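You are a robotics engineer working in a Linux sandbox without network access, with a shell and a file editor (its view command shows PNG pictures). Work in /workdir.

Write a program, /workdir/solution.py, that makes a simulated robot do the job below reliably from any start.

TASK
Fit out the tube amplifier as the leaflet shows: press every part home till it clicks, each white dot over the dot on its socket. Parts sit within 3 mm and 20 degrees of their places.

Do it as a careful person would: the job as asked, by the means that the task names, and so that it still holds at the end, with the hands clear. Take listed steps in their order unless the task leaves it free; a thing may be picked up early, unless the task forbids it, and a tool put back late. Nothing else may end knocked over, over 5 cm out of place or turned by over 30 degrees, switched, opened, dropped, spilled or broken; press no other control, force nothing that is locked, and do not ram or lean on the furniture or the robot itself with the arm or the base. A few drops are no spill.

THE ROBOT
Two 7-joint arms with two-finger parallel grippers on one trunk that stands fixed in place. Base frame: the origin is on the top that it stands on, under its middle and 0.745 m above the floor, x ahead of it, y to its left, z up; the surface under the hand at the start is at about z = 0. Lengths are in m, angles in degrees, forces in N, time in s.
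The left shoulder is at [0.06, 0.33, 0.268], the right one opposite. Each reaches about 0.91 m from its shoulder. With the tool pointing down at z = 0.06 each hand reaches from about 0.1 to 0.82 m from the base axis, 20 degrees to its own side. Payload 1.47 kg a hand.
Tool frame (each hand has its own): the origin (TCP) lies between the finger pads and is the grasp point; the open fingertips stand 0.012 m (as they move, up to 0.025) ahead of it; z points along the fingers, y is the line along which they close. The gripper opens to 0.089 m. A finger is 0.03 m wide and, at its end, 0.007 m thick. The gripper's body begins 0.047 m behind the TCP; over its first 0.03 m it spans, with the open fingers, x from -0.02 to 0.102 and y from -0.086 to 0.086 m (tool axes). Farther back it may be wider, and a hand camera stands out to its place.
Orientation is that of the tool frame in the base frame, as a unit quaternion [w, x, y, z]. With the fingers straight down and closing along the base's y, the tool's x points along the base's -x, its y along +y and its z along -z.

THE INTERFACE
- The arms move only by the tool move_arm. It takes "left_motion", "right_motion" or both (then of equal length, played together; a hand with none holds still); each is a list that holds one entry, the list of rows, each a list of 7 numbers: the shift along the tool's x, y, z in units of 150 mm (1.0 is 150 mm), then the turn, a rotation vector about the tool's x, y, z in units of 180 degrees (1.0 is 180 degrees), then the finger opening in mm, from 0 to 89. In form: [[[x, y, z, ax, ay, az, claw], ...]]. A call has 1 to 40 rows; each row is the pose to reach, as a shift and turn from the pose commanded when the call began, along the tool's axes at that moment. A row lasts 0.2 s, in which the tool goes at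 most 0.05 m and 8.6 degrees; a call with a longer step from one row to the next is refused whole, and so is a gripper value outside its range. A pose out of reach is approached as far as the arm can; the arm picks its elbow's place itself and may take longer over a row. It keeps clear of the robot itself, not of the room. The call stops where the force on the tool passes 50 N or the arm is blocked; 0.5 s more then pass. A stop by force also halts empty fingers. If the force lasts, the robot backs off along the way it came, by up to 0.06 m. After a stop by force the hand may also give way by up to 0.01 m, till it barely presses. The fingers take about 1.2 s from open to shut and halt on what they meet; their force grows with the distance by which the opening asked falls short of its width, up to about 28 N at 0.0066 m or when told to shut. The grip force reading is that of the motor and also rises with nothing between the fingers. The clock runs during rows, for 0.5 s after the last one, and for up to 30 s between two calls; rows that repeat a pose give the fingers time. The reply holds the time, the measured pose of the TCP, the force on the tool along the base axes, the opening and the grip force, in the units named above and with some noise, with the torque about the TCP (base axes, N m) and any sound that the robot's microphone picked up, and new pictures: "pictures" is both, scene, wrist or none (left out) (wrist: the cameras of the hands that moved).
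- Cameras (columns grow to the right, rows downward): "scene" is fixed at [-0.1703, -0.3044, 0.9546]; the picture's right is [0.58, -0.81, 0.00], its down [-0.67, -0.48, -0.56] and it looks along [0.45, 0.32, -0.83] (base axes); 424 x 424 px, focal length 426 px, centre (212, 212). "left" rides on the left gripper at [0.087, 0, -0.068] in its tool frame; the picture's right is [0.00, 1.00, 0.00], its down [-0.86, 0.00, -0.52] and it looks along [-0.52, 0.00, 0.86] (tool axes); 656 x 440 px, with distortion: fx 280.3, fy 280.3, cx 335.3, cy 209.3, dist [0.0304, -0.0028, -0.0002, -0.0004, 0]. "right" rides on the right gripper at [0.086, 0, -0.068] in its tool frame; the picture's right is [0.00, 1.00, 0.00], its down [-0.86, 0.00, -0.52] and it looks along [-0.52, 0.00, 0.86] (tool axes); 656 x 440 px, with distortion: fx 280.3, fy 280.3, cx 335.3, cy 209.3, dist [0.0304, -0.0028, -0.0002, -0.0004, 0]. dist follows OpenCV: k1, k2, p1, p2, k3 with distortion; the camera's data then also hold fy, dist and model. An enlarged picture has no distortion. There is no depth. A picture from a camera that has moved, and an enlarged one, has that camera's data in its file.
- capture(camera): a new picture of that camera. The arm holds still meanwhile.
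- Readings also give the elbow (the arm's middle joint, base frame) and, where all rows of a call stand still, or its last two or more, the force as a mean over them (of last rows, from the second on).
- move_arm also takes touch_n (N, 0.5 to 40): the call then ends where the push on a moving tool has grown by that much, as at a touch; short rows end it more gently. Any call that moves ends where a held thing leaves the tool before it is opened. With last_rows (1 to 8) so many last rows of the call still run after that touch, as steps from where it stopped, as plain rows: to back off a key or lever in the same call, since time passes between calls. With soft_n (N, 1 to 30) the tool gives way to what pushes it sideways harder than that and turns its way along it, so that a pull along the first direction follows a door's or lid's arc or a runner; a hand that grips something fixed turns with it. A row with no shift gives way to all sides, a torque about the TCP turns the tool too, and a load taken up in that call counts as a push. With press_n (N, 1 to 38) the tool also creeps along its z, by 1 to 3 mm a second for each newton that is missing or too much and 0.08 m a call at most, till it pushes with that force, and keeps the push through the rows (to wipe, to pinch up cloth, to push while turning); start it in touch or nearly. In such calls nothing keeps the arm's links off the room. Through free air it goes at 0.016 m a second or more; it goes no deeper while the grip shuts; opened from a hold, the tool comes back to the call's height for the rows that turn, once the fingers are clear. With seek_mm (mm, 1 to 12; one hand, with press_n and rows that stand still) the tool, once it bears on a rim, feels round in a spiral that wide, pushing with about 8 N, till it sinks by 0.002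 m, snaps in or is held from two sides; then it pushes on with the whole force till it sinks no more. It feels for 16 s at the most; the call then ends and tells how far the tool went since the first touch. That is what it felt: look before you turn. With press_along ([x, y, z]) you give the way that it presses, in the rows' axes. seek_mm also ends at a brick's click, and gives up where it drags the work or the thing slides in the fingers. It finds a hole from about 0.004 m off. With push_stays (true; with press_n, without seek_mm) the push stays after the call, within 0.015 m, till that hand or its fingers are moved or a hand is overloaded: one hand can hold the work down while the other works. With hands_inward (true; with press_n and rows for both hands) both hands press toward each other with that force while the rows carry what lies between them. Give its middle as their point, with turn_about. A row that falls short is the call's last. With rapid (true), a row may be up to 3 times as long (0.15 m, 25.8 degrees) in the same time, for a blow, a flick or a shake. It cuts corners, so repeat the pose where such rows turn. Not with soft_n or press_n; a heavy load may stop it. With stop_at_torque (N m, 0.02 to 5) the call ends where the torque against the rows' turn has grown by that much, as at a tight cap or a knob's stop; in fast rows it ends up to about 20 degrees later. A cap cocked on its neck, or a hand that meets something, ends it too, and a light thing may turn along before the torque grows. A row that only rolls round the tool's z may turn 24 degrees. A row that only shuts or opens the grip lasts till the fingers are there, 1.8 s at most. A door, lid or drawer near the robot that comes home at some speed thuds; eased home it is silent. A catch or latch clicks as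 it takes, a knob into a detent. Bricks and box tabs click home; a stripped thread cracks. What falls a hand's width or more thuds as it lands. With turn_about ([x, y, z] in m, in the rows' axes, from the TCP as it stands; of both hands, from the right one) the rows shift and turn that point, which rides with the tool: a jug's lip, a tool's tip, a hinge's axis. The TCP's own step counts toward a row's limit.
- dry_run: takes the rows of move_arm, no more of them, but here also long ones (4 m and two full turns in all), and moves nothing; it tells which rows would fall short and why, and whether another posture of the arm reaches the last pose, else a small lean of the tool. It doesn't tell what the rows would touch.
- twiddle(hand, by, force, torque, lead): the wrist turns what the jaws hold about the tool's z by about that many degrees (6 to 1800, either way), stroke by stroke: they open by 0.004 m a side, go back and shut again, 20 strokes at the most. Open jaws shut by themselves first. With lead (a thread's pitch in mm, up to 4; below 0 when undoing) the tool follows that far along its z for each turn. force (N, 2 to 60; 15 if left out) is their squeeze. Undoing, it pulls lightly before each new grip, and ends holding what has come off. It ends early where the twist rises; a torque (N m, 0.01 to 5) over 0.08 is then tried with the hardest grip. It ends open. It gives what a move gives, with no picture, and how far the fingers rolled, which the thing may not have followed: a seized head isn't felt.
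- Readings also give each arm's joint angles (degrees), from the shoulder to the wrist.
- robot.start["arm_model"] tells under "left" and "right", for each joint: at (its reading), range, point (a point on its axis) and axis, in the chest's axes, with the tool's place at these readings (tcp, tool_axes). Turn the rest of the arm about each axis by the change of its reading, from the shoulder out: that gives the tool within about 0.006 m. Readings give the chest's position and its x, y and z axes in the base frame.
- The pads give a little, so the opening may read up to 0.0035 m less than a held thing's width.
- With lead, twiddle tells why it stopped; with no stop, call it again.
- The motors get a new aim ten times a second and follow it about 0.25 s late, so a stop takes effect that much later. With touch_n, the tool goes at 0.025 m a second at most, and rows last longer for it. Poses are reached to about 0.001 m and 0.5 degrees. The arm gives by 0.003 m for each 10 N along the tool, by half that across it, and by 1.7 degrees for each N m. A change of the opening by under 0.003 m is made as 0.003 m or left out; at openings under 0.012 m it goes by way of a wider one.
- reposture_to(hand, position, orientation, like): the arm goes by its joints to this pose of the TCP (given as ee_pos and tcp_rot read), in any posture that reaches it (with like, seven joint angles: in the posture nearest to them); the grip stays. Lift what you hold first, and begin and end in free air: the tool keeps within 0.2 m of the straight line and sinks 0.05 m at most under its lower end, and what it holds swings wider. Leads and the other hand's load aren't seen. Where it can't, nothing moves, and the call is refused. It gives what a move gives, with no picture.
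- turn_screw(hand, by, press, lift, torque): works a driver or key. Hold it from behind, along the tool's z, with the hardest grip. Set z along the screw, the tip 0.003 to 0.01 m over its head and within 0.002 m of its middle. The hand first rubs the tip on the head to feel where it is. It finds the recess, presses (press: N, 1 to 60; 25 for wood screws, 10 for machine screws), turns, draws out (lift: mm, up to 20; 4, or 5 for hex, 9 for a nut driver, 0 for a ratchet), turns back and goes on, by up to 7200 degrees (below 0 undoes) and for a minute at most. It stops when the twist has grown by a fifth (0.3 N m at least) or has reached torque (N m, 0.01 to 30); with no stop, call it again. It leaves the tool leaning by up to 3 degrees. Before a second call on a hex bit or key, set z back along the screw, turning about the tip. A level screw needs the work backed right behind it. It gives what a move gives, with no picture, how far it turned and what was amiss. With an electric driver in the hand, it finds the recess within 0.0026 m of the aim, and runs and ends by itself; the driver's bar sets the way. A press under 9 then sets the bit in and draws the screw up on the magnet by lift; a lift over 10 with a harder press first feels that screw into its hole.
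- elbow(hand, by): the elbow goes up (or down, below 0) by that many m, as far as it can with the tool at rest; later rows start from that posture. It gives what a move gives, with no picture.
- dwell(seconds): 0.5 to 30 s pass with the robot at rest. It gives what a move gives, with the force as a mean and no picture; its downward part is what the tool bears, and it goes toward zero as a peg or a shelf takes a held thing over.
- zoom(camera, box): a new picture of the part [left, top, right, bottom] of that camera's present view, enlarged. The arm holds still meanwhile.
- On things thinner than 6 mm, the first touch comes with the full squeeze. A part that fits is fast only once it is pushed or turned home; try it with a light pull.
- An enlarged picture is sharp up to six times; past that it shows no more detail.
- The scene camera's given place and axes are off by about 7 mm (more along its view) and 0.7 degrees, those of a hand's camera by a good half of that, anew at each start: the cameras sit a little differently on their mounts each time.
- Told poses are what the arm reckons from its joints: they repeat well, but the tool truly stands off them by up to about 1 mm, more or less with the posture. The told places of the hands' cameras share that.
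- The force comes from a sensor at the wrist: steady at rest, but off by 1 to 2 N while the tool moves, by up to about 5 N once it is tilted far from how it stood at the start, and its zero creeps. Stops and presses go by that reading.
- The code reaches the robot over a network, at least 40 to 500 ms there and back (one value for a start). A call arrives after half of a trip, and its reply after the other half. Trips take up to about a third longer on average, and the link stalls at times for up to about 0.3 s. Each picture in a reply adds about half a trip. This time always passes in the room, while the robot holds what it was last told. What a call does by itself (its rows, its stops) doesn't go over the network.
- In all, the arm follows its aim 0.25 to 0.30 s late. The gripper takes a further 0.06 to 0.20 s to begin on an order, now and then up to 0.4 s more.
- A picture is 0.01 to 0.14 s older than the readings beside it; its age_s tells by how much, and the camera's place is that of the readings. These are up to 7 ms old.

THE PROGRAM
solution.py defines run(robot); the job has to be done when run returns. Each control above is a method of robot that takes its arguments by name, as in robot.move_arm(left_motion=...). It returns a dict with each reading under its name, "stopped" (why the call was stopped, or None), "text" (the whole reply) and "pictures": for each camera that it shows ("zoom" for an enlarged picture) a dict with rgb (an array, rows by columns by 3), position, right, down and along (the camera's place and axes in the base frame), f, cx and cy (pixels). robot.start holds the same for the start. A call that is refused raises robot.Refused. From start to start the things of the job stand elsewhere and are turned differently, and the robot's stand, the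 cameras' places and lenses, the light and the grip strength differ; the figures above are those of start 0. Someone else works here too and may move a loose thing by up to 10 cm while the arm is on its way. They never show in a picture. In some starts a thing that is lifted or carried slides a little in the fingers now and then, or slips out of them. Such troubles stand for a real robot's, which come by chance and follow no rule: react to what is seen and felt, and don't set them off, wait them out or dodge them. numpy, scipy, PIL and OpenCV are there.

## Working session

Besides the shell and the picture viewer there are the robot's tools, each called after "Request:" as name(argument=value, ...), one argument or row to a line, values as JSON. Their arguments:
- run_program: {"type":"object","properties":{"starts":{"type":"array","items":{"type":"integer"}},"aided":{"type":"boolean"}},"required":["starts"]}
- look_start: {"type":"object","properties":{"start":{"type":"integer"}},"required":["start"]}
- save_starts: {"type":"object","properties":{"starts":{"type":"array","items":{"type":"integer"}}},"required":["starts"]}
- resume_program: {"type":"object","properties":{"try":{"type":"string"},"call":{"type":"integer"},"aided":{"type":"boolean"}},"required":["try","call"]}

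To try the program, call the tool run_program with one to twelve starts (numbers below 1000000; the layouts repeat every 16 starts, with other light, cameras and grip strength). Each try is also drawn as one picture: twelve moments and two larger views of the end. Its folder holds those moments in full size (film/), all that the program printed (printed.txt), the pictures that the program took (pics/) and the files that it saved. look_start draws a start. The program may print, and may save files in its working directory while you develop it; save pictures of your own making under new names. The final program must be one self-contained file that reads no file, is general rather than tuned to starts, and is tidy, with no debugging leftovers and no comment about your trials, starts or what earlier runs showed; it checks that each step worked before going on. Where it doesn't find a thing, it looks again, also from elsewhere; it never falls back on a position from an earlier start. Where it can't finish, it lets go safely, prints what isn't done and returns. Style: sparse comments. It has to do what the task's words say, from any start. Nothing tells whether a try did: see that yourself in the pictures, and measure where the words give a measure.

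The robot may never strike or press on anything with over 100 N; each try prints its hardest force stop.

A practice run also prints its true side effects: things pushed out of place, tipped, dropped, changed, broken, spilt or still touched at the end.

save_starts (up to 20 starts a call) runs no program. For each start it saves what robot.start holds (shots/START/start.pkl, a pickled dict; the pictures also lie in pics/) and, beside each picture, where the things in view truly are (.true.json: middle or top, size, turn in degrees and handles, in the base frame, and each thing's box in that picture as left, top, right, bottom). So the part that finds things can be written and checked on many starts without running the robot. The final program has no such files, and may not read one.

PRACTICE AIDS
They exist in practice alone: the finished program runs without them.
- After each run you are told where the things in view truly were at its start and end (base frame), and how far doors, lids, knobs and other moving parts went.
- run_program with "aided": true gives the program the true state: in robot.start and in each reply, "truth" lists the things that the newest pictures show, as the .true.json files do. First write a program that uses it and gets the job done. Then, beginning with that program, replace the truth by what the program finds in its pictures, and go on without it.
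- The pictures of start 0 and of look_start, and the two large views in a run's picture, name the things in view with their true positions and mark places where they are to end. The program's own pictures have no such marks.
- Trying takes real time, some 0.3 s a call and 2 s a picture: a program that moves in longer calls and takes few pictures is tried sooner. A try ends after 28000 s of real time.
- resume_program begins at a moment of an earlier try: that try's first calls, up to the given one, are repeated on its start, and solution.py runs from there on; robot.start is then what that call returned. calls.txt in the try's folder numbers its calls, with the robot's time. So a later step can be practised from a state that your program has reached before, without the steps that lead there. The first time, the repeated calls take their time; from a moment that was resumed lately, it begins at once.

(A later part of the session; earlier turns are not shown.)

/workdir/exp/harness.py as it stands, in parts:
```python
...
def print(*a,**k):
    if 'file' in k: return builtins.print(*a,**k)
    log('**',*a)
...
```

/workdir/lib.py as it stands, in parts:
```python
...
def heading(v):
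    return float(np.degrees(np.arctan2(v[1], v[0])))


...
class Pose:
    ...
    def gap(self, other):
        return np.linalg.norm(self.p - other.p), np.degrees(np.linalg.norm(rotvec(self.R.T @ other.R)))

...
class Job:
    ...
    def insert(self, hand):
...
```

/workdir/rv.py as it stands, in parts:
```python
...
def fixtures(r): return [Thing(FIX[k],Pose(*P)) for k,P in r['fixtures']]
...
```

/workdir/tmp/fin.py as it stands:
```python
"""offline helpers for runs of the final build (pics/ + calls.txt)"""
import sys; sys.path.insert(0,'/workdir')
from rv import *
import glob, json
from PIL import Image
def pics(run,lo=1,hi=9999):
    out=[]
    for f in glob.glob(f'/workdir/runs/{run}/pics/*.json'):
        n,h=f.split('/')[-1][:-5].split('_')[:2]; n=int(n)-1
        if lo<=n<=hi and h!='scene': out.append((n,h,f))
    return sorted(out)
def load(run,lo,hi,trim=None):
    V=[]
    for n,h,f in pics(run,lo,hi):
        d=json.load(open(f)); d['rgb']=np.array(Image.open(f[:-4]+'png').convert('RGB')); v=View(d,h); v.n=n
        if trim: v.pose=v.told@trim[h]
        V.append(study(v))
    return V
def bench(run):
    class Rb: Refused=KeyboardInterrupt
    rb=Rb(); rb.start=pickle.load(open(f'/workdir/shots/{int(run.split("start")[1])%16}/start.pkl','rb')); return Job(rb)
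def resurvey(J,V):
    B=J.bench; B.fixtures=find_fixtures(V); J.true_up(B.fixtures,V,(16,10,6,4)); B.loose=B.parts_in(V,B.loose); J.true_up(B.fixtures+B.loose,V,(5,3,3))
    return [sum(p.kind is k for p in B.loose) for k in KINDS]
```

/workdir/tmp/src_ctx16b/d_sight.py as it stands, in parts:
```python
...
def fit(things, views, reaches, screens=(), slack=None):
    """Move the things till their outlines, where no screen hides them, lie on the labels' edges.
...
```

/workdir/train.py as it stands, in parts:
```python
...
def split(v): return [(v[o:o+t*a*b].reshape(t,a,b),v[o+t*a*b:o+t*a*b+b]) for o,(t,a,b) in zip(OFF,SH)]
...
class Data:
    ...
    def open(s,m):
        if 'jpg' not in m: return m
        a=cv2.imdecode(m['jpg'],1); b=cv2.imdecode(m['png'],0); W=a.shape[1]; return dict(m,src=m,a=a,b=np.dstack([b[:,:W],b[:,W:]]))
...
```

```bash
cd /workdir; cat src/b_arm.py
```

```text
# ---------------------------------------------------------------- arms

class Chain:
    """Kinematics of one arm."""

    STIFFNESS = np.array([1300, 1100, 750, 750, 500, 700, 700])  # N m per radian

    def __init__(self, model, chest):
        self.chest = chest
        self.at = np.radians(model["at"])
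        self.low, self.high = np.radians(model["range"]).T
        self.points = np.array(model["point"])
        self.axes = np.array([unit(a) for a in model["axis"]])
        self.tool = Pose(np.array(model["tcp"]), np.array(model["tool_axes"]).T)
        self.shoulder = chest.apply(self.points[0])

    def forward(self, q):
        R, p = self.chest.R, self.chest.p
        points, axes = np.empty((7, 3)), np.empty((7, 3))
        for i in range(7):
            points[i], axes[i] = R @ self.points[i] + p, R @ self.axes[i]
            R = R @ rodrigues(self.axes[i] * (q[i] - self.at[i]))
            p = points[i] - R @ self.points[i]
        return Pose(p, R) @ self.tool, points, axes

    def converge(self, q, goal, locked=None):
        """The joint angles near q that put the tool at the goal, or None."""
        for _ in range(25):
            tool, points, axes = self.forward(q)
            error = np.r_[goal.p - tool.p, 0.25 * cv2.Rodrigues(goal.R @ tool.R.T)[0].ravel()]
            if np.abs(error).max() < 0.001:
                return q
            J = np.vstack([np.cross(axes, tool.p - points).T, 0.25 * axes.T]) * (np.arange(7) != locked)
            move = J.T @ np.linalg.solve(J @ J.T + 1e-4 * np.eye(6), error)
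            q = q + move * min(1.0, 0.4 / max(np.abs(move).max(), 1e-9))
        return None

    def solve(self, goal):
        """The posture that has the elbow on top, or as near that as the wrist's range allows."""
        q = np.radians([heading(goal.p - 0.25 * goal.axis - self.shoulder) * self.axes[0, 2], -10, 0, 100, 0, 90, 0])
        tool, _, axes = self.forward(q)
        q[6] = np.radians(heading(tool.R.T @ goal.R[:, 0])) * (axes[6] @ tool.axis)
        q = self.converge(q, goal, locked=2)
        if q is None:
            return None
        wrist = wrap(np.degrees(q[6]))
        q[6] = np.radians(np.clip(wrist, -168, 168))
        return q if abs(wrist) <= 168 else self.converge(q, goal, locked=6)

    def follow(self, q, poses):
        """The posture at the end of a short path that starts from q."""
        for pose in poses:
            q = None if q is None else self.converge(q, pose)
        return q

    def yielding(self, q):
        """How far the tool shifts and turns for each newton that pushes it up."""
        tool, points, axes = self.forward(q)
        J = np.vstack([np.cross(axes, tool.p - points).T, axes.T])
        return np.split(J @ (J[2] / self.STIFFNESS), 2)

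    def strain(self, q):
        """Grows as a joint nears its end, the elbow straightens or it swings aside."""
        if q is None:
            return np.inf
        room = np.degrees(np.minimum(q - self.low, self.high - q))
        room[3] = min(room[3] * 2, np.degrees(q[3]) - 20)
        cost = np.sum(np.clip(1 - room / 20, 0, None) ** 2) + q[2] ** 2 + (max(0, 70 - np.degrees(q[3])) / 25) ** 2
        return float(cost) if room.min() > 2 else np.inf


def between(a, b, stride=0.04, twist=8.0):
    """Evenly spaced poses that lead from a to b."""
    step = rotvec(a.R.T @ b.R)
    count = int(np.ceil(max(np.linalg.norm(b.p - a.p) / stride, np.degrees(np.linalg.norm(step)) / twist, 1)))
    return [Pose(a.p + t * (b.p - a.p), a.R @ rodrigues(t * step)) for t in np.arange(1, count + 1) / count]


class View:
    """An undistorted picture with its camera."""

    def __init__(self, picture, hand=None, tool=None):
        self.hand, self.tool = hand, tool
        self.rgb = np.ascontiguousarray(picture["rgb"][:, :, :3])
        self.f = float(picture["f"])
        self.centre = np.array([picture["cx"], picture["cy"]], float) - 0.5
        if "dist" in picture:
            K = np.array([[self.f, 0, self.centre[0]], [0, picture.get("fy", self.f), self.centre[1]], [0, 0, 1]])
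            plain = K.copy()
            plain[1, 1] = self.f
            maps = cv2.initUndistortRectifyMap(K, np.asarray(picture["dist"], float), None, plain,
                                               self.rgb.shape[1::-1], cv2.CV_32FC1)
            self.rgb = cv2.remap(self.rgb, *maps, cv2.INTER_CUBIC, borderMode=cv2.BORDER_REPLICATE)
        self.told = Pose(np.array(picture["position"], float),
                         frame(np.array(picture["along"]), np.array(picture["right"])))
        self.pose = self.told
        self.size = np.array(self.rgb.shape[1::-1])

    def project(self, points):
        c = self.pose.local(points)
        return self.centre + self.f * c[..., :2] / np.maximum(c[..., 2:], 1e-3)

    def rays(self, pixels):
        d = (np.asarray(pixels, float) - self.centre) / self.f
        return np.concatenate([d, np.ones(d.shape[:-1] + (1,))], -1) @ self.pose.R.T

    def within(self, frame_):
        """The same picture with its camera given in another frame."""
        view = copy.copy(self)
        view.pose = frame_.inverse() @ self.pose
        return view

    def inside(self, pixels, margin=0):
        return np.all((pixels >= margin) & (pixels <= self.size - 1 - margin), -1)


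class Ear:
    """Counts the clicks of parts going home. Where one pops loose, the place is kept till it has clicked again."""

    def __init__(self):
        self.clicks, self.pops = 0, []

    def listen(self, reply, place):
        for sound in re.findall("snap|click|pop", " ".join(re.findall("heard:.*", reply["text"]))):
            if sound == "pop":
                self.pops.append(place)
            elif self.pops:
                self.pops.pop()
            else:
                self.clicks += 1


class Hand:
    """One arm with its gripper and camera."""

    def __init__(self, robot, name, ear):
        start = robot.start
        self.robot, self.name, self.ear = robot, name, ear
        self.side = 1 if name == "left" else -1
        self.chain = Chain(start["arm_model"][name],
                           Pose(np.array(start["chest position"]), np.array(start["chest axes"]).T))
        self.base = self.chain.shoulder * [1, 1, 0]
        self.asked, self.balked = OPEN, []
        self.read(start)
        self.aim = self.tool
        self.mount = self.tool.inverse() @ View(start["pictures"][name]).told
        self.trim = Pose()
        self.held = self.grip = None
        self.sure = False

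    def read(self, reply):
        w, x, y, z = reply[self.name + "_tcp_rot"]
        self.tool = Pose(np.array(reply[self.name + "_ee_pos"], float), Rotation.from_quat([x, y, z, w]).as_matrix())
        self.q = np.radians(reply[self.name + "_joint angles"])
        self.force = np.array(reply[self.name + "_contact_force"], float)
        self.width = float(reply[self.name + "_grip_width"])
        self.ear.listen(reply, self.tool.p)

    def arrive(self, reply, goal):
        """Take in the reply to a move and tell whether the goal was reached."""
        self.read(reply)
        (off, turned), load = self.tool.gap(goal), np.linalg.norm(self.force)
        arrived = not reply["stopped"] and off < 0.012 + 0.001 * load and turned < 3 + 0.1 * load
        self.aim = goal if arrived else self.tool
        if self.held and ("left the tool" in str(reply["stopped"]) or abs(self.width - self.grip.width) > 0.002):
            self.check_hold()
        return arrived

    def check_hold(self):
        held, self.held = self.held, None
        self.jaws(0)
        if self.width < 0.004:
            raise Moved(f"the {held.kind.name} slipped out of the fingers")
        self.held, self.grip.width = held, self.width

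    def move(self, goal, opening=None, stride=0.03, **options):
        """One straight move; tells whether it got to the goal."""
        poses = between(self.aim, goal, max(stride, self.aim.gap(goal)[0] / 38))
        steps = [self.aim.inverse() @ pose for pose in poses + [goal] * (len(poses) > 1)]
        self.asked = self.asked if opening is None else float(np.clip(opening, 0, OPEN))
        rows = [[*map(float, step.p / 0.15), *map(float, rotvec(step.R) / np.pi), 1000 * self.asked] for step in steps]
        return self.arrive(self.robot.move_arm(**{self.name + "_motion": [rows]}, **options), goal)

    def go(self, goal, opening=None):
        if not self.move(goal, opening) or self.tool.gap(goal)[0] > 0.004:
            self.aim = self.tool
            raise Blocked(f"the {self.name} hand stopped short")

    def feel(self, goal, force, stride=0.002):
        """Move straight to the goal or till the push grows by force; tells whether something was met."""
        return not self.move(goal, stride=stride, touch_n=force)

    def bear(self, goal):
        """Creep straight down or up to the goal, and give the resistance after each step.

        The arm yields sideways under load, so it aims beside the goal by as much. It also follows a guide a little."""
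        rest, (shift, tip), load, guided = self.force, self.chain.yielding(self.q), np.zeros(3), np.zeros(3)
        way = np.sign(goal.p[2] - self.tool.p[2])
        for _ in range(45):
            coming = load[2] - 3 * way * (abs(load[2]) > 2)
            aim = goal.p + guided - coming * shift
            moved = self.move(Pose(np.r_[aim[:2], self.aim.p[2] + 0.002 * way], rodrigues(-coming * tip) @ goal.R))
            load = self.force - rest
            guided = np.clip(guided + 0.0002 * (load - np.clip(load, -0.7, 0.7)), -0.0015, 0.0015)
            yield -way * load[2]
            if not moved or way * (self.tool.p[2] - goal.p[2]) > 0:
                return

    def ease(self):
        """Take the load off without stirring."""
        self.move(self.tool)

    def jaws(self, opening):
        self.move(self.aim, opening)

    def let_go(self, play, away):
        self.held = None
        self.jaws(self.width + play)
        self.move(self.aim.shifted(away), stride=0.015)

    def swing_to(self, goal, posture):
        """Go by the joints; tells whether the robot accepted the way."""
        x, y, z, w = Rotation.from_matrix(goal.R).as_quat().tolist()
        try:
            reply = self.robot.reposture_to(hand=self.name, position=goal.p.tolist(), orientation=[w, x, y, z],
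                                            like=np.degrees(posture).tolist())
        except self.robot.Refused:
            return False
        if not self.arrive(reply, goal):
            raise Blocked(f"the {self.name} hand stopped on its way")
        return True

    def roll_to(self, wrist):
        """Turn the last joint alone to that angle."""
        posture = np.r_[self.q[:6], np.radians(wrist)]
        tool, _, axes = self.chain.forward(self.q)
        if not self.swing_to(self.aim.rolled((wrist - np.degrees(self.q[6])) * (axes[6] @ tool.axis)), posture):
            raise Blocked(f"the {self.name} hand cannot roll here")

    def crowding(self, pose):
        """The cost of having the wrist or the camera near the other arm's shoulder."""
        spine = pose.apply([[0, 0, -0.06], [0, 0, -0.18], [0, 0, -0.3], [0.065, 0, -0.08]])
        room = np.linalg.norm((spine - self.base * [1, -1, 1])[:, :2], axis=1).min()
        return 5 * (max(0, 0.21 - room) / 0.08) ** 2 if room > 0.12 else np.inf

    def effort(self, *poses):
        """The cost of going to the first pose and on through the others."""
        q = self.chain.solve(poses[0])
        if q is None:
            return np.inf
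        return np.abs(q - self.q).max() / 8 + max(self.chain.strain(self.chain.follow(q, [pose])) + self.crowding(pose)
                                                  + 3 * pose.kinship(self.balked, 0.05, 15) for pose in poses)

    def stretch(self, point):
        """The cost of working at that point from above; 8 where the hand cannot."""
        way = (point - self.base)[:2]
        pose = Pose(point, pointing_down(heading(point - self.base * [1, -1, 1])))
        strain = self.chain.strain(self.chain.solve(Pose(point, pointing_down(heading(way)))))
        return min(8.0, strain + self.crowding(pose) + 2 * max(0, np.linalg.norm(way) - 0.45))

    def camera_at(self, eye, target, side):
        """Tool pose that puts the camera at eye, on the given side of the tool, with target clear of the fingers."""
        sight = frame(target - eye, cross(Z, -level(side)))
        return Pose(np.asarray(eye, float), sight @ turn(X, -12)) @ self.mount.inverse()

    def capture(self):
        reply = self.robot.capture(camera=self.name)
        self.ear.listen(reply, self.tool.p)
        view = View(reply["pictures"][self.name], self.name, self.tool)
        view.pose = view.told @ self.trim
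        return study(view)
```

```bash
cd /workdir; sed -n 266,374p src/g_job.py
```

```text
            if not hand.feel(start.advanced(-0.012), 4, 0.005):
                hand.feel(start, 3, 0.0015)
            hand.feel(hand.aim.shifted(step), 10, 0.004)
            part.pose = lie.shifted(following * (hand.tool.p - start.p) * [1, 1, 0])
            hand.move(hand.aim.advanced(-0.045), stride=0.015)
        return bool(choice)

    def shut(self, hand, grip, part):
        """Shut the fingers on a part; they centre it between them."""
        hand.jaws(0)
        if abs(hand.width + 0.0005 - grip.width) > 0.0045:
            hand.jaws(grip.opening)
            raise Setback(f"the fingers did not close on the {part.kind.name} as they should")
        held = hand.tool.inverse() @ part.pose
        if abs(held.axis[1]) < 0.5:
            held = Pose(held.p * [1, 0, 1], rodrigues(swing(held.axis, held.axis * [1, 0, 1])) @ held.R)
        hand.held, hand.grip = replace(part, pose=held), replace(grip, width=hand.width)
        hand.sure, self.wary = not part.kind.waists, True

    def set_down(self, hand):
        """Put what the hand holds on a free spot: level if it is long, else as upright as the fingers allow."""
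        held, points, floor = hand.held, body(hand.width, hand.held), self.bench.floors()
        wanted = 90 if held.kind.waists and angle(held.pose.axis, -Z) > 40 else 0
        lean = min((turn(Y, a) for a in range(-40, 41)),
                   key=lambda R: abs(angle(DOWN @ R @ held.pose.axis, Z) - wanted) + 0.1 * angle(R[2], Z))
        square = np.array(list(itertools.product(np.linspace(-1, 1, 9), np.linspace(-1, 1, 7), [0])))
        self.park(self.other(hand))
        clutter, options = Clutter(self.obstacles(hand)), []
        ahead = {taker: self.serving(self.other(taker) if wanted else taker, held.kind) for taker in self.hands}
        spots = [np.array([x, y, 0]) for x in np.arange(0.2, 0.54, 0.02) for y in np.arange(-0.56, 0.62, 0.02)]
        sooner = np.reshape([part.middle for part in self.bench.loose if part.kind.label < held.kind.label], (-1, 3))
        spots = [(np.linalg.norm(spot - hand.aim.p) + 2 * abs(spot[0] - 0.33)
                  + 2 * np.sum(np.linalg.norm(sooner - spot, axis=1) < 0.15)
                  + min(ahead[taker] + 12 * max(0, abs(np.linalg.norm(spot - taker.base) - 0.38) - 0.13) for taker in ahead),
                  spot) for spot in spots if floor(spot[None]) is not None]
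        for yaw, margin in itertools.product(range(0, 360, 30), (0.02, 0.006)):
            R = pointing_down(yaw) @ lean
            offset = np.r_[(R @ held.middle)[:2], (points @ R[2]).min()]
            half = [held.kind.length / 2 if wanted else held.kind.radius + margin, held.kind.radius + margin, 0]
            patch = (square * half) @ turn(Z, heading(R @ held.pose.axis)).T
            cost = hand.aim.gap(Pose(hand.aim.p, R))[1] / 600 + 0.012 / margin
            options += [(cost + more, (spot, R, offset, patch)) for more, spot in spots]

        def goal_for(spot, R, offset, patch):
            height = floor(spot + patch)
            return None if height is None else Pose(spot + Z * height - offset, R)

        def surcharge(option):
            goal = goal_for(*option)
            if not goal or clutter.clearance(body(hand.width + 0.016), [goal.shifted(Z * 0.008)]) < 0.005:
                return np.inf
            return hand.effort(goal, goal.shifted(Z * 0.2))

        choice = cheapest(options, surcharge)[1]
        if not choice:
            raise Setback(f"there is no free spot for the {held.kind.name}")
        goal = goal_for(*choice)
        self.travel(hand, goal.shifted(Z * 0.025))
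        if not hand.feel(goal.shifted(Z * 0.008), 4, 0.005):
            hand.feel(goal.shifted(-Z * 0.003), 2.5, 0.0015)
        self.bench.loose.append(Thing(held.shapes, hand.tool @ held.pose))
        hand.let_go(0.016, Z * 0.05)

    def put_aside(self, hand):
        """A part would not stand on its pins, so it is first passed to a grip from the side."""
        if hand.held.kind.pins and hand.grip.use == CROWN and self.snags < 9:
            self.pass_over(hand)
        else:
            self.set_down(hand)

    # ---- between the hands

    def meeting_places(self, hand):
        """Part poses in the air, top toward the other hand and +x toward this one, with their costs."""
        for x, y, turned, tilt in itertools.product((0.32, 0.38), (0.06, 0.0), (0, 20, -20), (45, 35, 55)):
            toward = level(90 * hand.side + turned)
            cos, sin = level(tilt)[:2]
            yield (abs(turned) / 80 + abs(tilt - 45) / 50 + 2 * (x - 0.32) + 2 * (0.06 - y),
                   Pose(np.array([x, y * hand.side, 0.235]), frame(cos * Z - sin * toward, toward)))

    def pass_over(self, giver):
        """The other hand takes the part: by the crown if it is held by the waist, else by the waist."""
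        taker, held, options = self.other(giver), giver.held, []
        giving, clutter = held.pose.inverse(), Clutter(self.bench.things())
        use, lower = (CROWN, giver) if giver.grip.use == WAIST else (WAIST, taker)
        for cost, grip in grips_beside(held.kind, use, giving, giver.width):
            if use == CROWN and held.keyed:
                cost += min(5, self.best_seat(taker, replace(held, pose=grip.tool.inverse()), grip.width)[0])
            bearing = heading(-(giving if use == CROWN else grip.tool).axis)
            options += [(cost + more, (grip, place, place.rolled(-bearing))) for more, place in self.meeting_places(lower)]

        def surcharge(option):
            grip, _, pose = option
            poses = pose @ giving, (pose @ grip.tool).advanced(-0.07), pose @ grip.tool
            return (tightness(clutter.clearance(body(0.05), poses, 0.03) - 0.015, 0.015)
                    + giver.effort(poses[0]) + taker.effort(*poses[1:]))

        choice = cheapest(options, surcharge)[1]
        if not choice:
            return self.set_down(giver)
        grip, place, pose = choice
        goal = pose @ grip.tool
        self.park(taker)
        self.travel(giver, pose @ giving)
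        self.travel(taker, goal.advanced(-0.07), grip.opening)
        self.confirm(giver, [hand.capture().within(giver.tool) for hand in self.hands])
        try:
            if not taker.move(goal.advanced(-0.04)) or taker.feel(goal, 6, 0.005):
                raise Setback(f"the {taker.name} hand touched the {held.kind.name} too soon")
```

```bash
cd /workdir; export OMP_NUM_THREADS=1; python3 - <<'E'
import sys; sys.path.insert(0,'tmp')
from fin import *
np.set_printoptions(precision=3,suppress=True)
run='040_start192'
calls=[l.split() for l in open(f'runs/{run}/calls.txt')]
P={n:(h,f) for n,h,f in pics(run)}
line='';t0=0
for c in calls:
    n,t,w=int(c[0]),float(c[1]),c[3]
    if t<450 or t>1100: t0=t; continue
    if w=='capture' and n in P:
        d=json.load(open(P[n][1])); print(line,f'| {n} {t:.0f}s {P[n][0][0]}',np.array(d['position'])); line=''
    else: line+=w[0]+('%.0f'%(t-t0) if t-t0>2.5 else '')+' '
    t0=t
E
```

```text
m  | 286 450s l [0.32  0.214 0.297]
m3 m m m m r3 r4 m c c m m3 m m m r m r4 c r c r c r c r c r c r5 r6 m  | 319 509s l [0.344 0.298 0.255]
r5 c r m m m m m m m m m m m m m m m m m m m m m3 m r3 r m c r3 c r3 m m c m m4 r m m c r5 m c r3 m m c m3 m m m m r r4 m c c m m3 m m m r m r4 c r c r c r c r c r c r3 r5 m  | 400 638s l [0.201 0.616 0.163]
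r5 c r m m m m m m m m m m m m m m m m m m m6 r3 r m c r5 c r5 m c r5  | 433 692s l [0.321 0.214 0.297]
r4 m m c m3 m m m m r r4 m c c m m3 m m m r m r4 c r c r c r c r c r c r r6 m c m m r4 m r4 m  | 477 770s l [0.278 0.417 0.255]
m m r4 m r4 m c m m r4 m r4 m c m m r4 m r5 m c m m r4 m r4 m c m m r4 m r3 r r4 r3 m  | 515 851s l [0.32  0.214 0.297]
c r r r c  | 521 858s r [0.272 0.179 0.319]
m m3 m m m r3 r3 m m m m m m4 r m m c r3  | 540 893s r [0.272 0.179 0.319]
r6 m m c m3 m m m m r r3 m c c m m3 m m m r m r4 c r c r c r  | 569 942s r [0.272 0.179 0.319]
r c r c r3 r4 r3 m c c m m3 m m m r3 r r5 m c c m m m m m r m r c r c r c r  | 605 1000s l [0.26  0.571 0.255]
r  | 607 1002s l [0.382 0.411 0.255]
```

```bash
cd /workdir; python3 - <<'E'
import cv2,glob,numpy as np
ims=[]
for s in (199,195,194):
    im=cv2.imread(f'runs/040_start{s}/film.png'); print(im.shape)
    h,w=im.shape[:2]; ims.append(im[int(h*.55):])
im=np.vstack(ims); print(im.shape); cv2.imwrite('tmp/o.png',im)
E
ls runs/040_start199/pics | sort -n | tail -8; ls runs/040_start199/pics | wc -l; tail -3 runs/040_start199/calls.txt; grep -c capture runs/040_start199/calls.txt
```

```text
(1000, 1280, 3)
(1000, 1280, 3)
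(1000, 1280, 3)
(1350, 1280, 3)
1319_right.json
1319_right.png
1325_right.json
1325_right.png
1335_right.json
1335_right.png
1337_right.json
1337_right.png
424
1281 2009.3 s move_arm
1282 2010.8 s move_arm
1283 2013.8 s reposture_to
209
```

View /workdir/tmp/o.png

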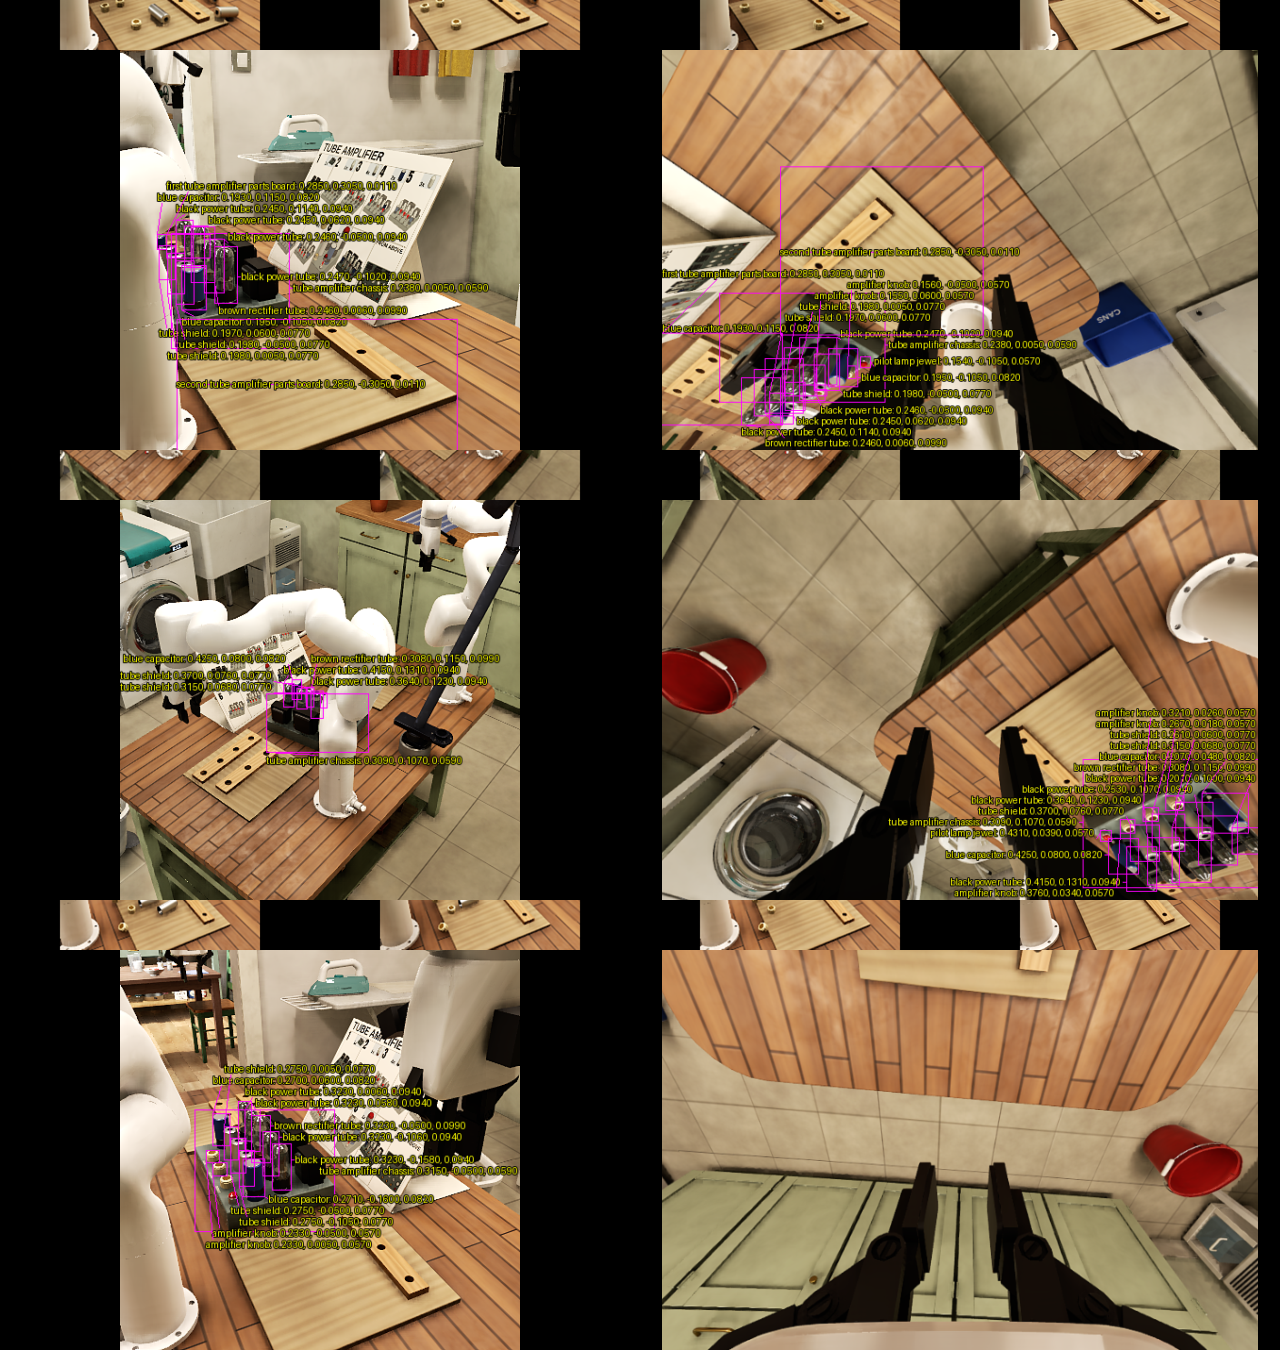

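```bash
cd /workdir; python3 - <<'E'
import cv2,glob,numpy as np
ims=[]
for s in (199,194):
    fs=sorted(glob.glob(f'runs/040_start{s}/pics/*.png'),key=lambda f:int(f.split('/')[-1].split('_')[0]))[-2:]
    ims.append(np.hstack([cv2.resize(cv2.imread(f),None,fx=1.3,fy=1.3,interpolation=cv2.INTER_CUBIC) for f in fs]))
cv2.imwrite('tmp/o.png',np.vstack(ims))
E
```

```text
(no output)
```

View /workdir/tmp/o.png

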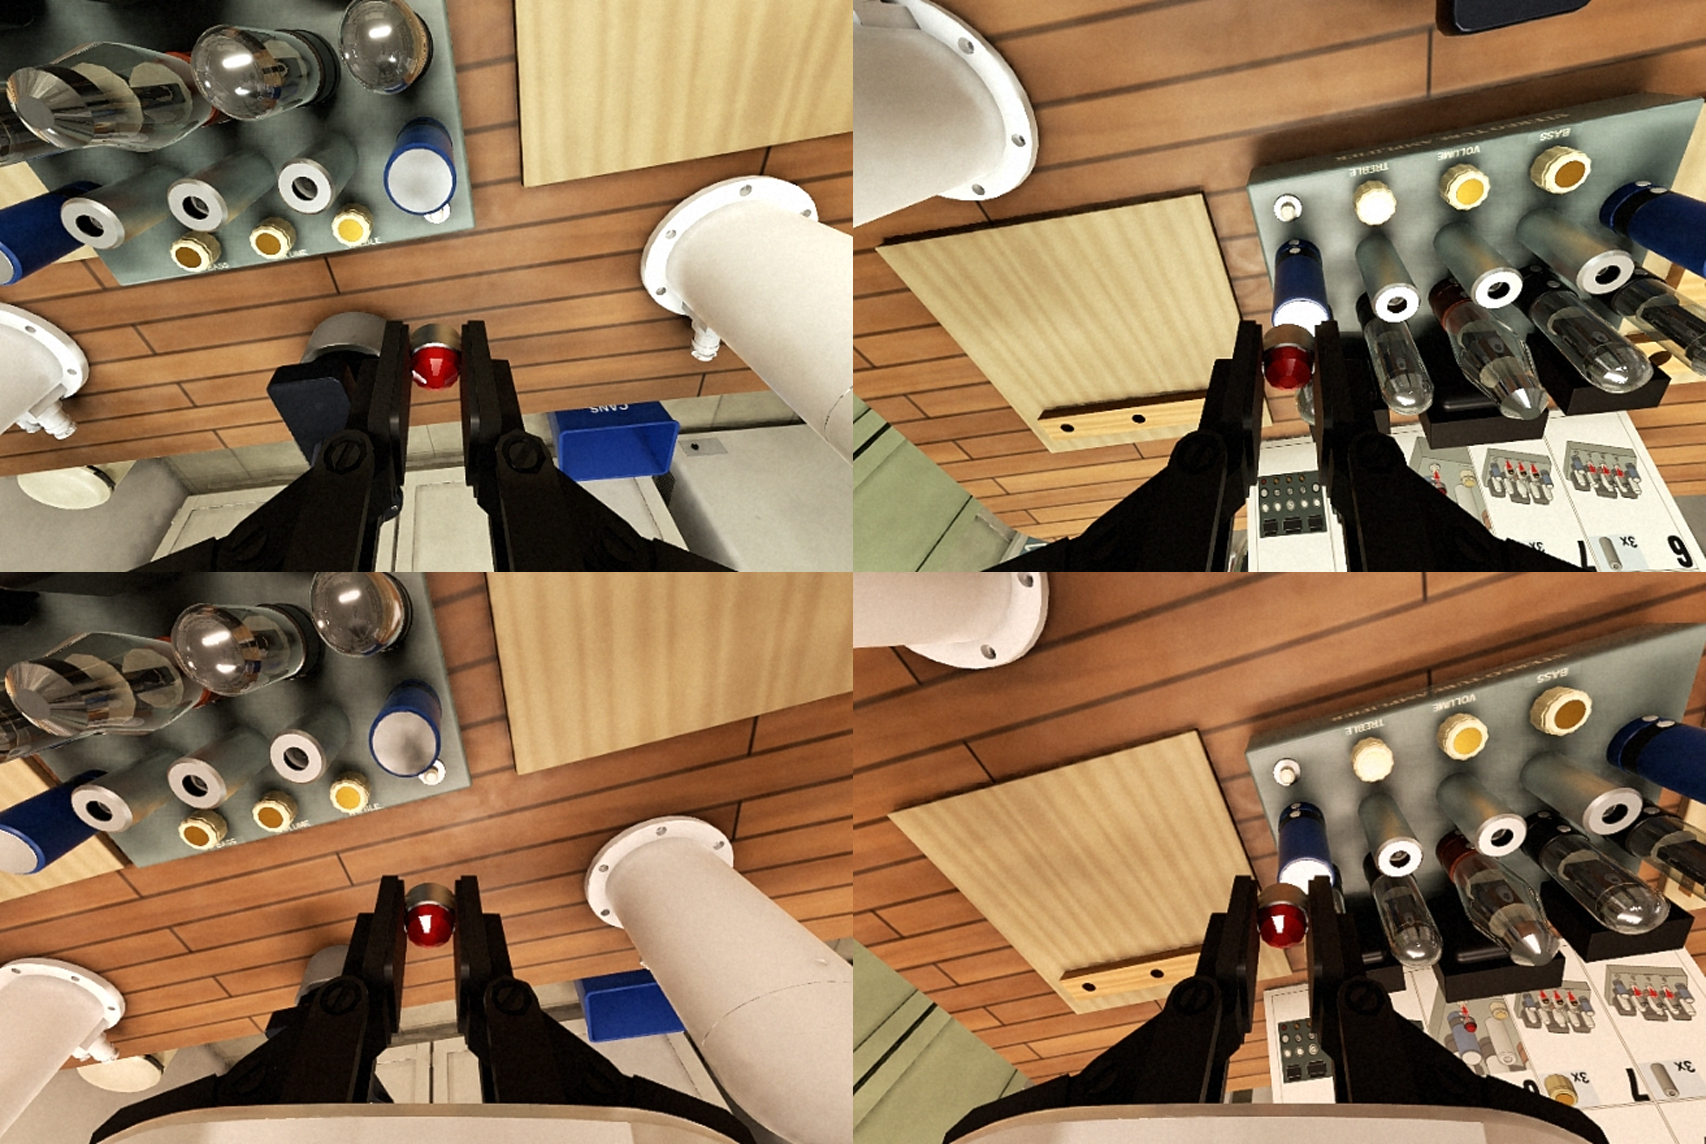

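```bash
cd /workdir; export OMP_NUM_THREADS=1; cat tmp/svy.py; python3 tmp/svy.py 040 194 201 200
```

```text
"""list the sweeps of a final-build run: (first picture, last picture)"""
from fin import *
def sweeps(run):
    P=pics(run); pos=[np.array(json.load(open(f))['position']) for _,_,f in P]; down=[json.load(open(f))['along'][2] for _,_,f in P]
    out=[]; i=0
    while i<len(P):
        j=i
        while j<len(P) and min(abs(pos[j][2]-h) for h in(.35,.31,.39))<.004 and abs(down[j]+.978)<.004: j+=1
        if j-i>=8: out.append((P[i][0],P[j-1][0],j-i))
        i=max(j,i+1)
    return out
if __name__=='__main__':
    for s in sys.argv[2:]: print(s,sweeps(sys.argv[1]+'_start'+s))
194 [(3, 44, 18), (488, 523, 17), (665, 702, 18), (772, 807, 17)]
201 [(3, 46, 18), (156, 193, 17)]
200 [(3, 46, 18), (1186, 1248, 17)]
```

```bash
cd /workdir; export OMP_NUM_THREADS=1; python3 - <<'E'
import sys; sys.path.insert(0,'tmp')
from fin import *
np.set_printoptions(precision=3,suppress=True)
run='040_start194'; J=bench(run); V=load(run,488,523); print(resurvey(J,V)); trim={h.name:h.trim for h in J.hands}
print([ (t.pose.p,round(heading(t.pose.R[:,0]))) for t in J.bench.fixtures])
P=pics(run); ims=[]
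for end in (665,772):
    last=[p for p in P if p[0]<end][-2:]; W=load(run,last[0][0],last[1][0],trim)
    for t in J.bench.fixtures[:3]:
        s=replace(t); fit([s],W,(9,5,3,3)); print(end,[w.n for w in W],round(s.support,2),s.seen,s.pose.gap(t.pose))
    row=[]
    for w in W:
        im=w.rgb.copy()
        row.append(im)
    ims.append(np.hstack(row))
Image.fromarray(np.vstack(ims)).save('tmp/o.png')
E
sed -n '/^def fit(/,/^def [a-z_]*(/p' src/d_sight.py
```

```text
[1, 2, 2, 3, 3, 3, 1]
[(array([ 0.315, -0.05 ,  0.   ]), -90), (array([ 0.334, -0.355,  0.   ]), -90), (array([0.335, 0.274, 0.   ]), -88), (array([ 0.592, -0.055,  0.   ]), -89)]
665 [661, 663] 0.98 115 (np.float64(0.0021058387257834907), np.float64(0.6281778512910355))
665 [661, 663] 0.98 345 (np.float64(0.0005206220653850745), np.float64(0.09897146988999912))
665 [661, 663] 0.34 159 (np.float64(0.0015579680572452167), np.float64(0.7014156960315435))
772 [768, 770] 0.97 114 (np.float64(0.0019089702032849495), np.float64(0.5354763581448343))
772 [768, 770] 0.98 353 (np.float64(0.0006101762088539951), np.float64(0.19762683458788316))
772 [768, 770] 0.27 159 (np.float64(0.0009472480325905919), np.float64(0.6922448776242803))
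def fit(things, views, reaches, screens=(), slack=None):
    """Move the things till their outlines, where no screen hides them, lie on the labels' edges.

    With slack (shift, turn) each hand's camera may also move on its mount; those moves are returned."""
    hands = sorted({view.hand for view in views}) if slack else []
    trims, loose = {hand: Pose() for hand in hands}, np.repeat(slack or (0, 0), 3)
    starts = np.cumsum([0] + [thing.freedom().shape[1] for thing in things] + [6] * len(hands))
    moved = np.zeros(starts[-1])
    for reach in reaches:
        H, g = np.eye(len(moved)), -moved
        for k, thing in enumerate(things):
            thing.matched = thing.seen = thing.misfit = 0
            for view in views:
                points, normals, off, missed = edges(thing, view, reach, screens)
                thing.matched += np.sum(np.abs(off) <= 2.5)
                thing.seen += np.sum(np.abs(off) <= 2.5) + missed
                thing.misfit += np.sum(np.minimum(off ** 2, 9)) + 9 * missed
                c = view.pose.local(points)
                slope = view.f / c[:, 2:] * np.c_[normals, -np.sum(normals * c[:, :2], 1) / c[:, 2]]
                pull = slope @ view.pose.R.T
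                J = np.c_[pull, np.cross(points - thing.middle, pull)] @ thing.freedom()
                at = np.arange(starts[k], starts[k + 1])
                if slack:
                    J = np.c_[J, -np.c_[slope, np.cross(c, slope)] * loose]
                    at = np.r_[at, starts[len(things) + hands.index(view.hand)] + np.arange(6)]
                weight = (0.5 if thing.kind else 0.2) / (1 + (off / (0.4 * reach)) ** 2)
                H[np.ix_(at, at)] += J.T @ (weight[:, None] * J)
                g[at] += J.T @ (weight * off)
        step = np.linalg.solve(H, g)
        moved += step
        steps = np.split(step, starts[1:-1])
        for thing, mine in zip(things, steps):
            thing.nudge(thing.freedom() @ mine)
        for hand, mine in zip(hands, steps[len(things):]):
            change = Pose(mine[:3] * loose[:3], rodrigues(mine[3:] * loose[3:]))
            trims[hand] = trims[hand] @ change
            for view in views:
                view.pose = view.pose @ change if view.hand == hand else view.pose
    return trims


def locate(shapes, views, yaws, taken=()):
```

View /workdir/tmp/o.png

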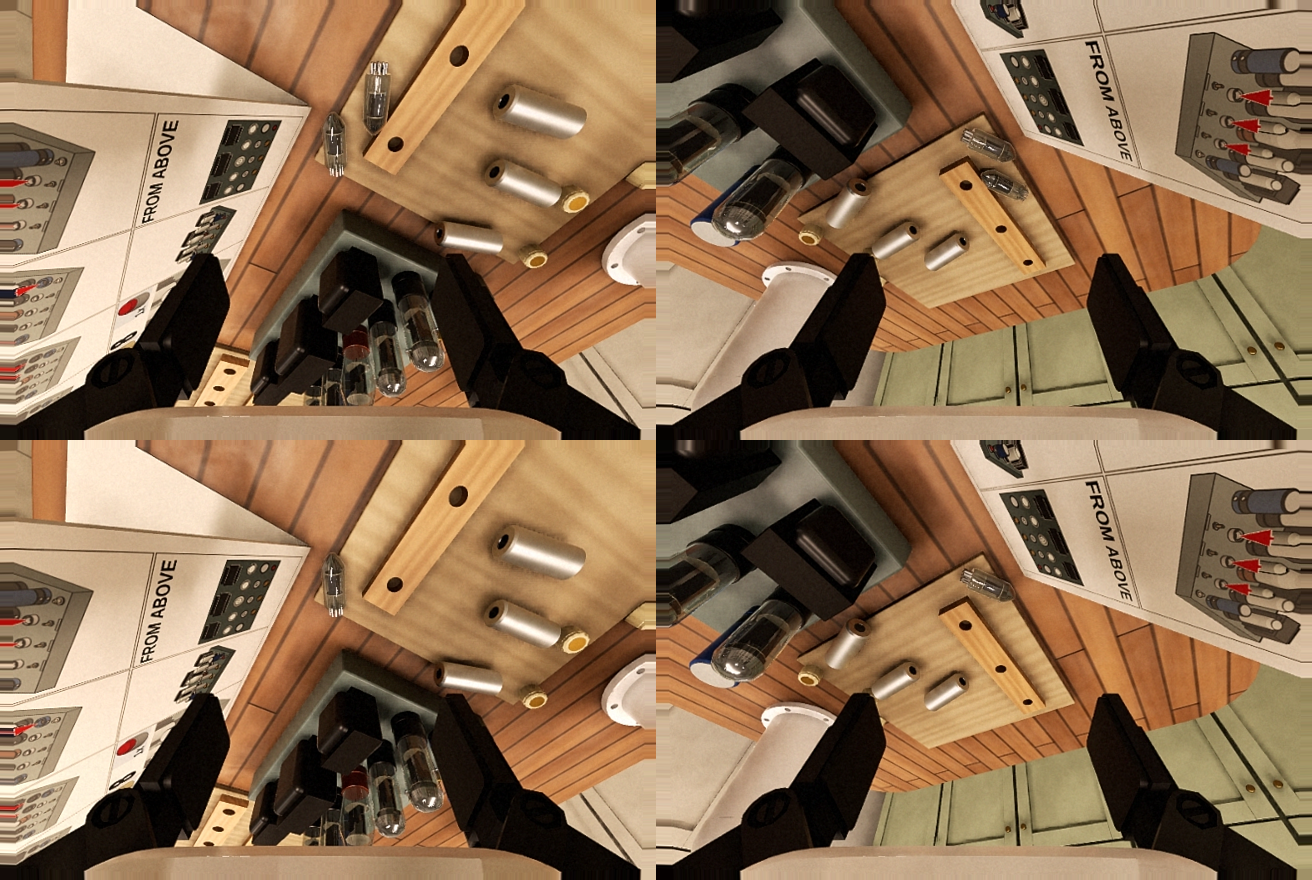

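```bash
cd /workdir; for r in 039 040; do echo == $r; cat runs/${r}_start*/printed.txt | grep Setback | sed 's/left \|right //' | sort | uniq -c | sort -rn; done; grep -n "def distance" -A12 src/c_shapes.py | head -80
```

```text
== 039
      6 Setback: the capacitor slipped out of the fingers
      5 Setback: the hand has no clear way to its goal
      4 Setback: no loose capacitor is in sight
      2 Setback: the shield slipped out of the fingers
      2 Setback: the rectifier tube sits askew in the fingers
      2 Setback: the power tube does not go into its socket
      2 Setback: the capacitor is not where it was
      2 Setback: the capacitor has moved
      1 Setback: the small tube is not where it was
      1 Setback: the shield sits askew in the fingers
      1 Setback: the shield meets something over its socket
      1 Setback: the rectifier tube slipped out of the fingers
      1 Setback: the power tube sits askew in the fingers
      1 Setback: the power tube is not where it was
      1 Setback: the pilot jewel has moved
      1 Setback: the knob slipped out of the fingers
      1 Setback: the knob does not go into its socket
      1 Setback: the hand stopped short
      1 Setback: the fingers met something beside the small tube
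      1 Setback: the capacitor sits askew in the fingers
      1 Setback: no loose small tube is in sight
== 040
      9 Setback: the hand stopped short
      9 Setback: the hand has no clear way to its goal
      2 Setback: the shield sits askew in the fingers
      2 Setback: the rectifier tube does not go into its socket
      2 Setback: the chassis or a board is not where it was
      1 Setback: the small tube sits askew in the fingers
      1 Setback: the power tube slipped out of the fingers
      1 Setback: the power tube is not where it was
      1 Setback: the power tube has moved
      1 Setback: the power tube does not go into its socket
      1 Setback: the knob slipped out of the fingers
      1 Setback: the fingers met something beside the power tube
      1 Setback: the fingers met something beside the pilot jewel
      1 Setback: the fingers did not close on the knob as they should
      1 Setback: the capacitor slipped out of the fingers
      1 Setback: the capacitor sits askew in the fingers
      1 Setback: the capacitor is not where it was
      1 Setback: the capacitor has moved
      1 Setback: the capacitor does not go into its socket
27:    def distance(self, points):
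28-        s, r = points[..., 2], np.hypot(points[..., 0] - self.at[0], points[..., 1] - self.at[1])
29-        radial, axial = r - self.radius_at(s), np.maximum(self.profile[0, 0] - s, s - self.length)
30-        return np.hypot(np.maximum(radial, 0), np.maximum(axial, 0)) + np.minimum(np.maximum(radial, axial), 0)
31-
32-
33-class Box:
34-    def __init__(self, label, middle, half, R=np.eye(3)):
35-        self.label, self.pose, self.half = label, Pose(np.array(middle, float), R), np.array(half, float)
36-        self.corners = self.pose.apply(np.array(list(itertools.product((-1, 1), repeat=3))) * self.half)
37-        self.meshes = [self.corners]
38-
39:    def distance(self, points):
40-        d = np.abs(self.pose.local(points)) - self.half
41-        return np.linalg.norm(np.maximum(d, 0), axis=-1) + np.minimum(d.max(-1), 0)
42-
43-    def hides(self, points, eye):
44-        eye = self.pose.local(eye)
45-        sights = self.pose.local(points) - eye + 1e-12
46-        enters, leaves = np.sort([(side * (self.half + 0.002) - eye) / sights for side in (-1, 1)], 0)
47-        return enters.max(-1) < np.minimum(leaves.min(-1), 1)
48-
49-
50-class Hull:
51-    def __init__(self, corners):
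--
55:    def distance(self, points):
56-        return (points @ self.planes[:, :3].T + self.planes[:, 3]).max(-1)
57-
58-
59-class Kind(Turned):
60-    """A sort of part. Gripped from above, the fingertips come down to `reach`; from the side, to one of `waists`.
61-    Its foot starts down from the height `hover`, reaches its socket at `rim` and ends at `home`.
62-    It finds the mouth from `play` away, slips in under a push of `probe`, and is pushed with up to `firm` while held."""
63-
64-    def __init__(self, label, name, *pieces, reach, hover=0.08, rim=0.054, home=0.046, play=0.0016, probe=4.5,
65-                 firm=34, waists=(), dot=None):
66-        super().__init__(label, *pieces)
67-        self.name, self.reach, self.waists, self.dot = name, reach, waists, dot
```

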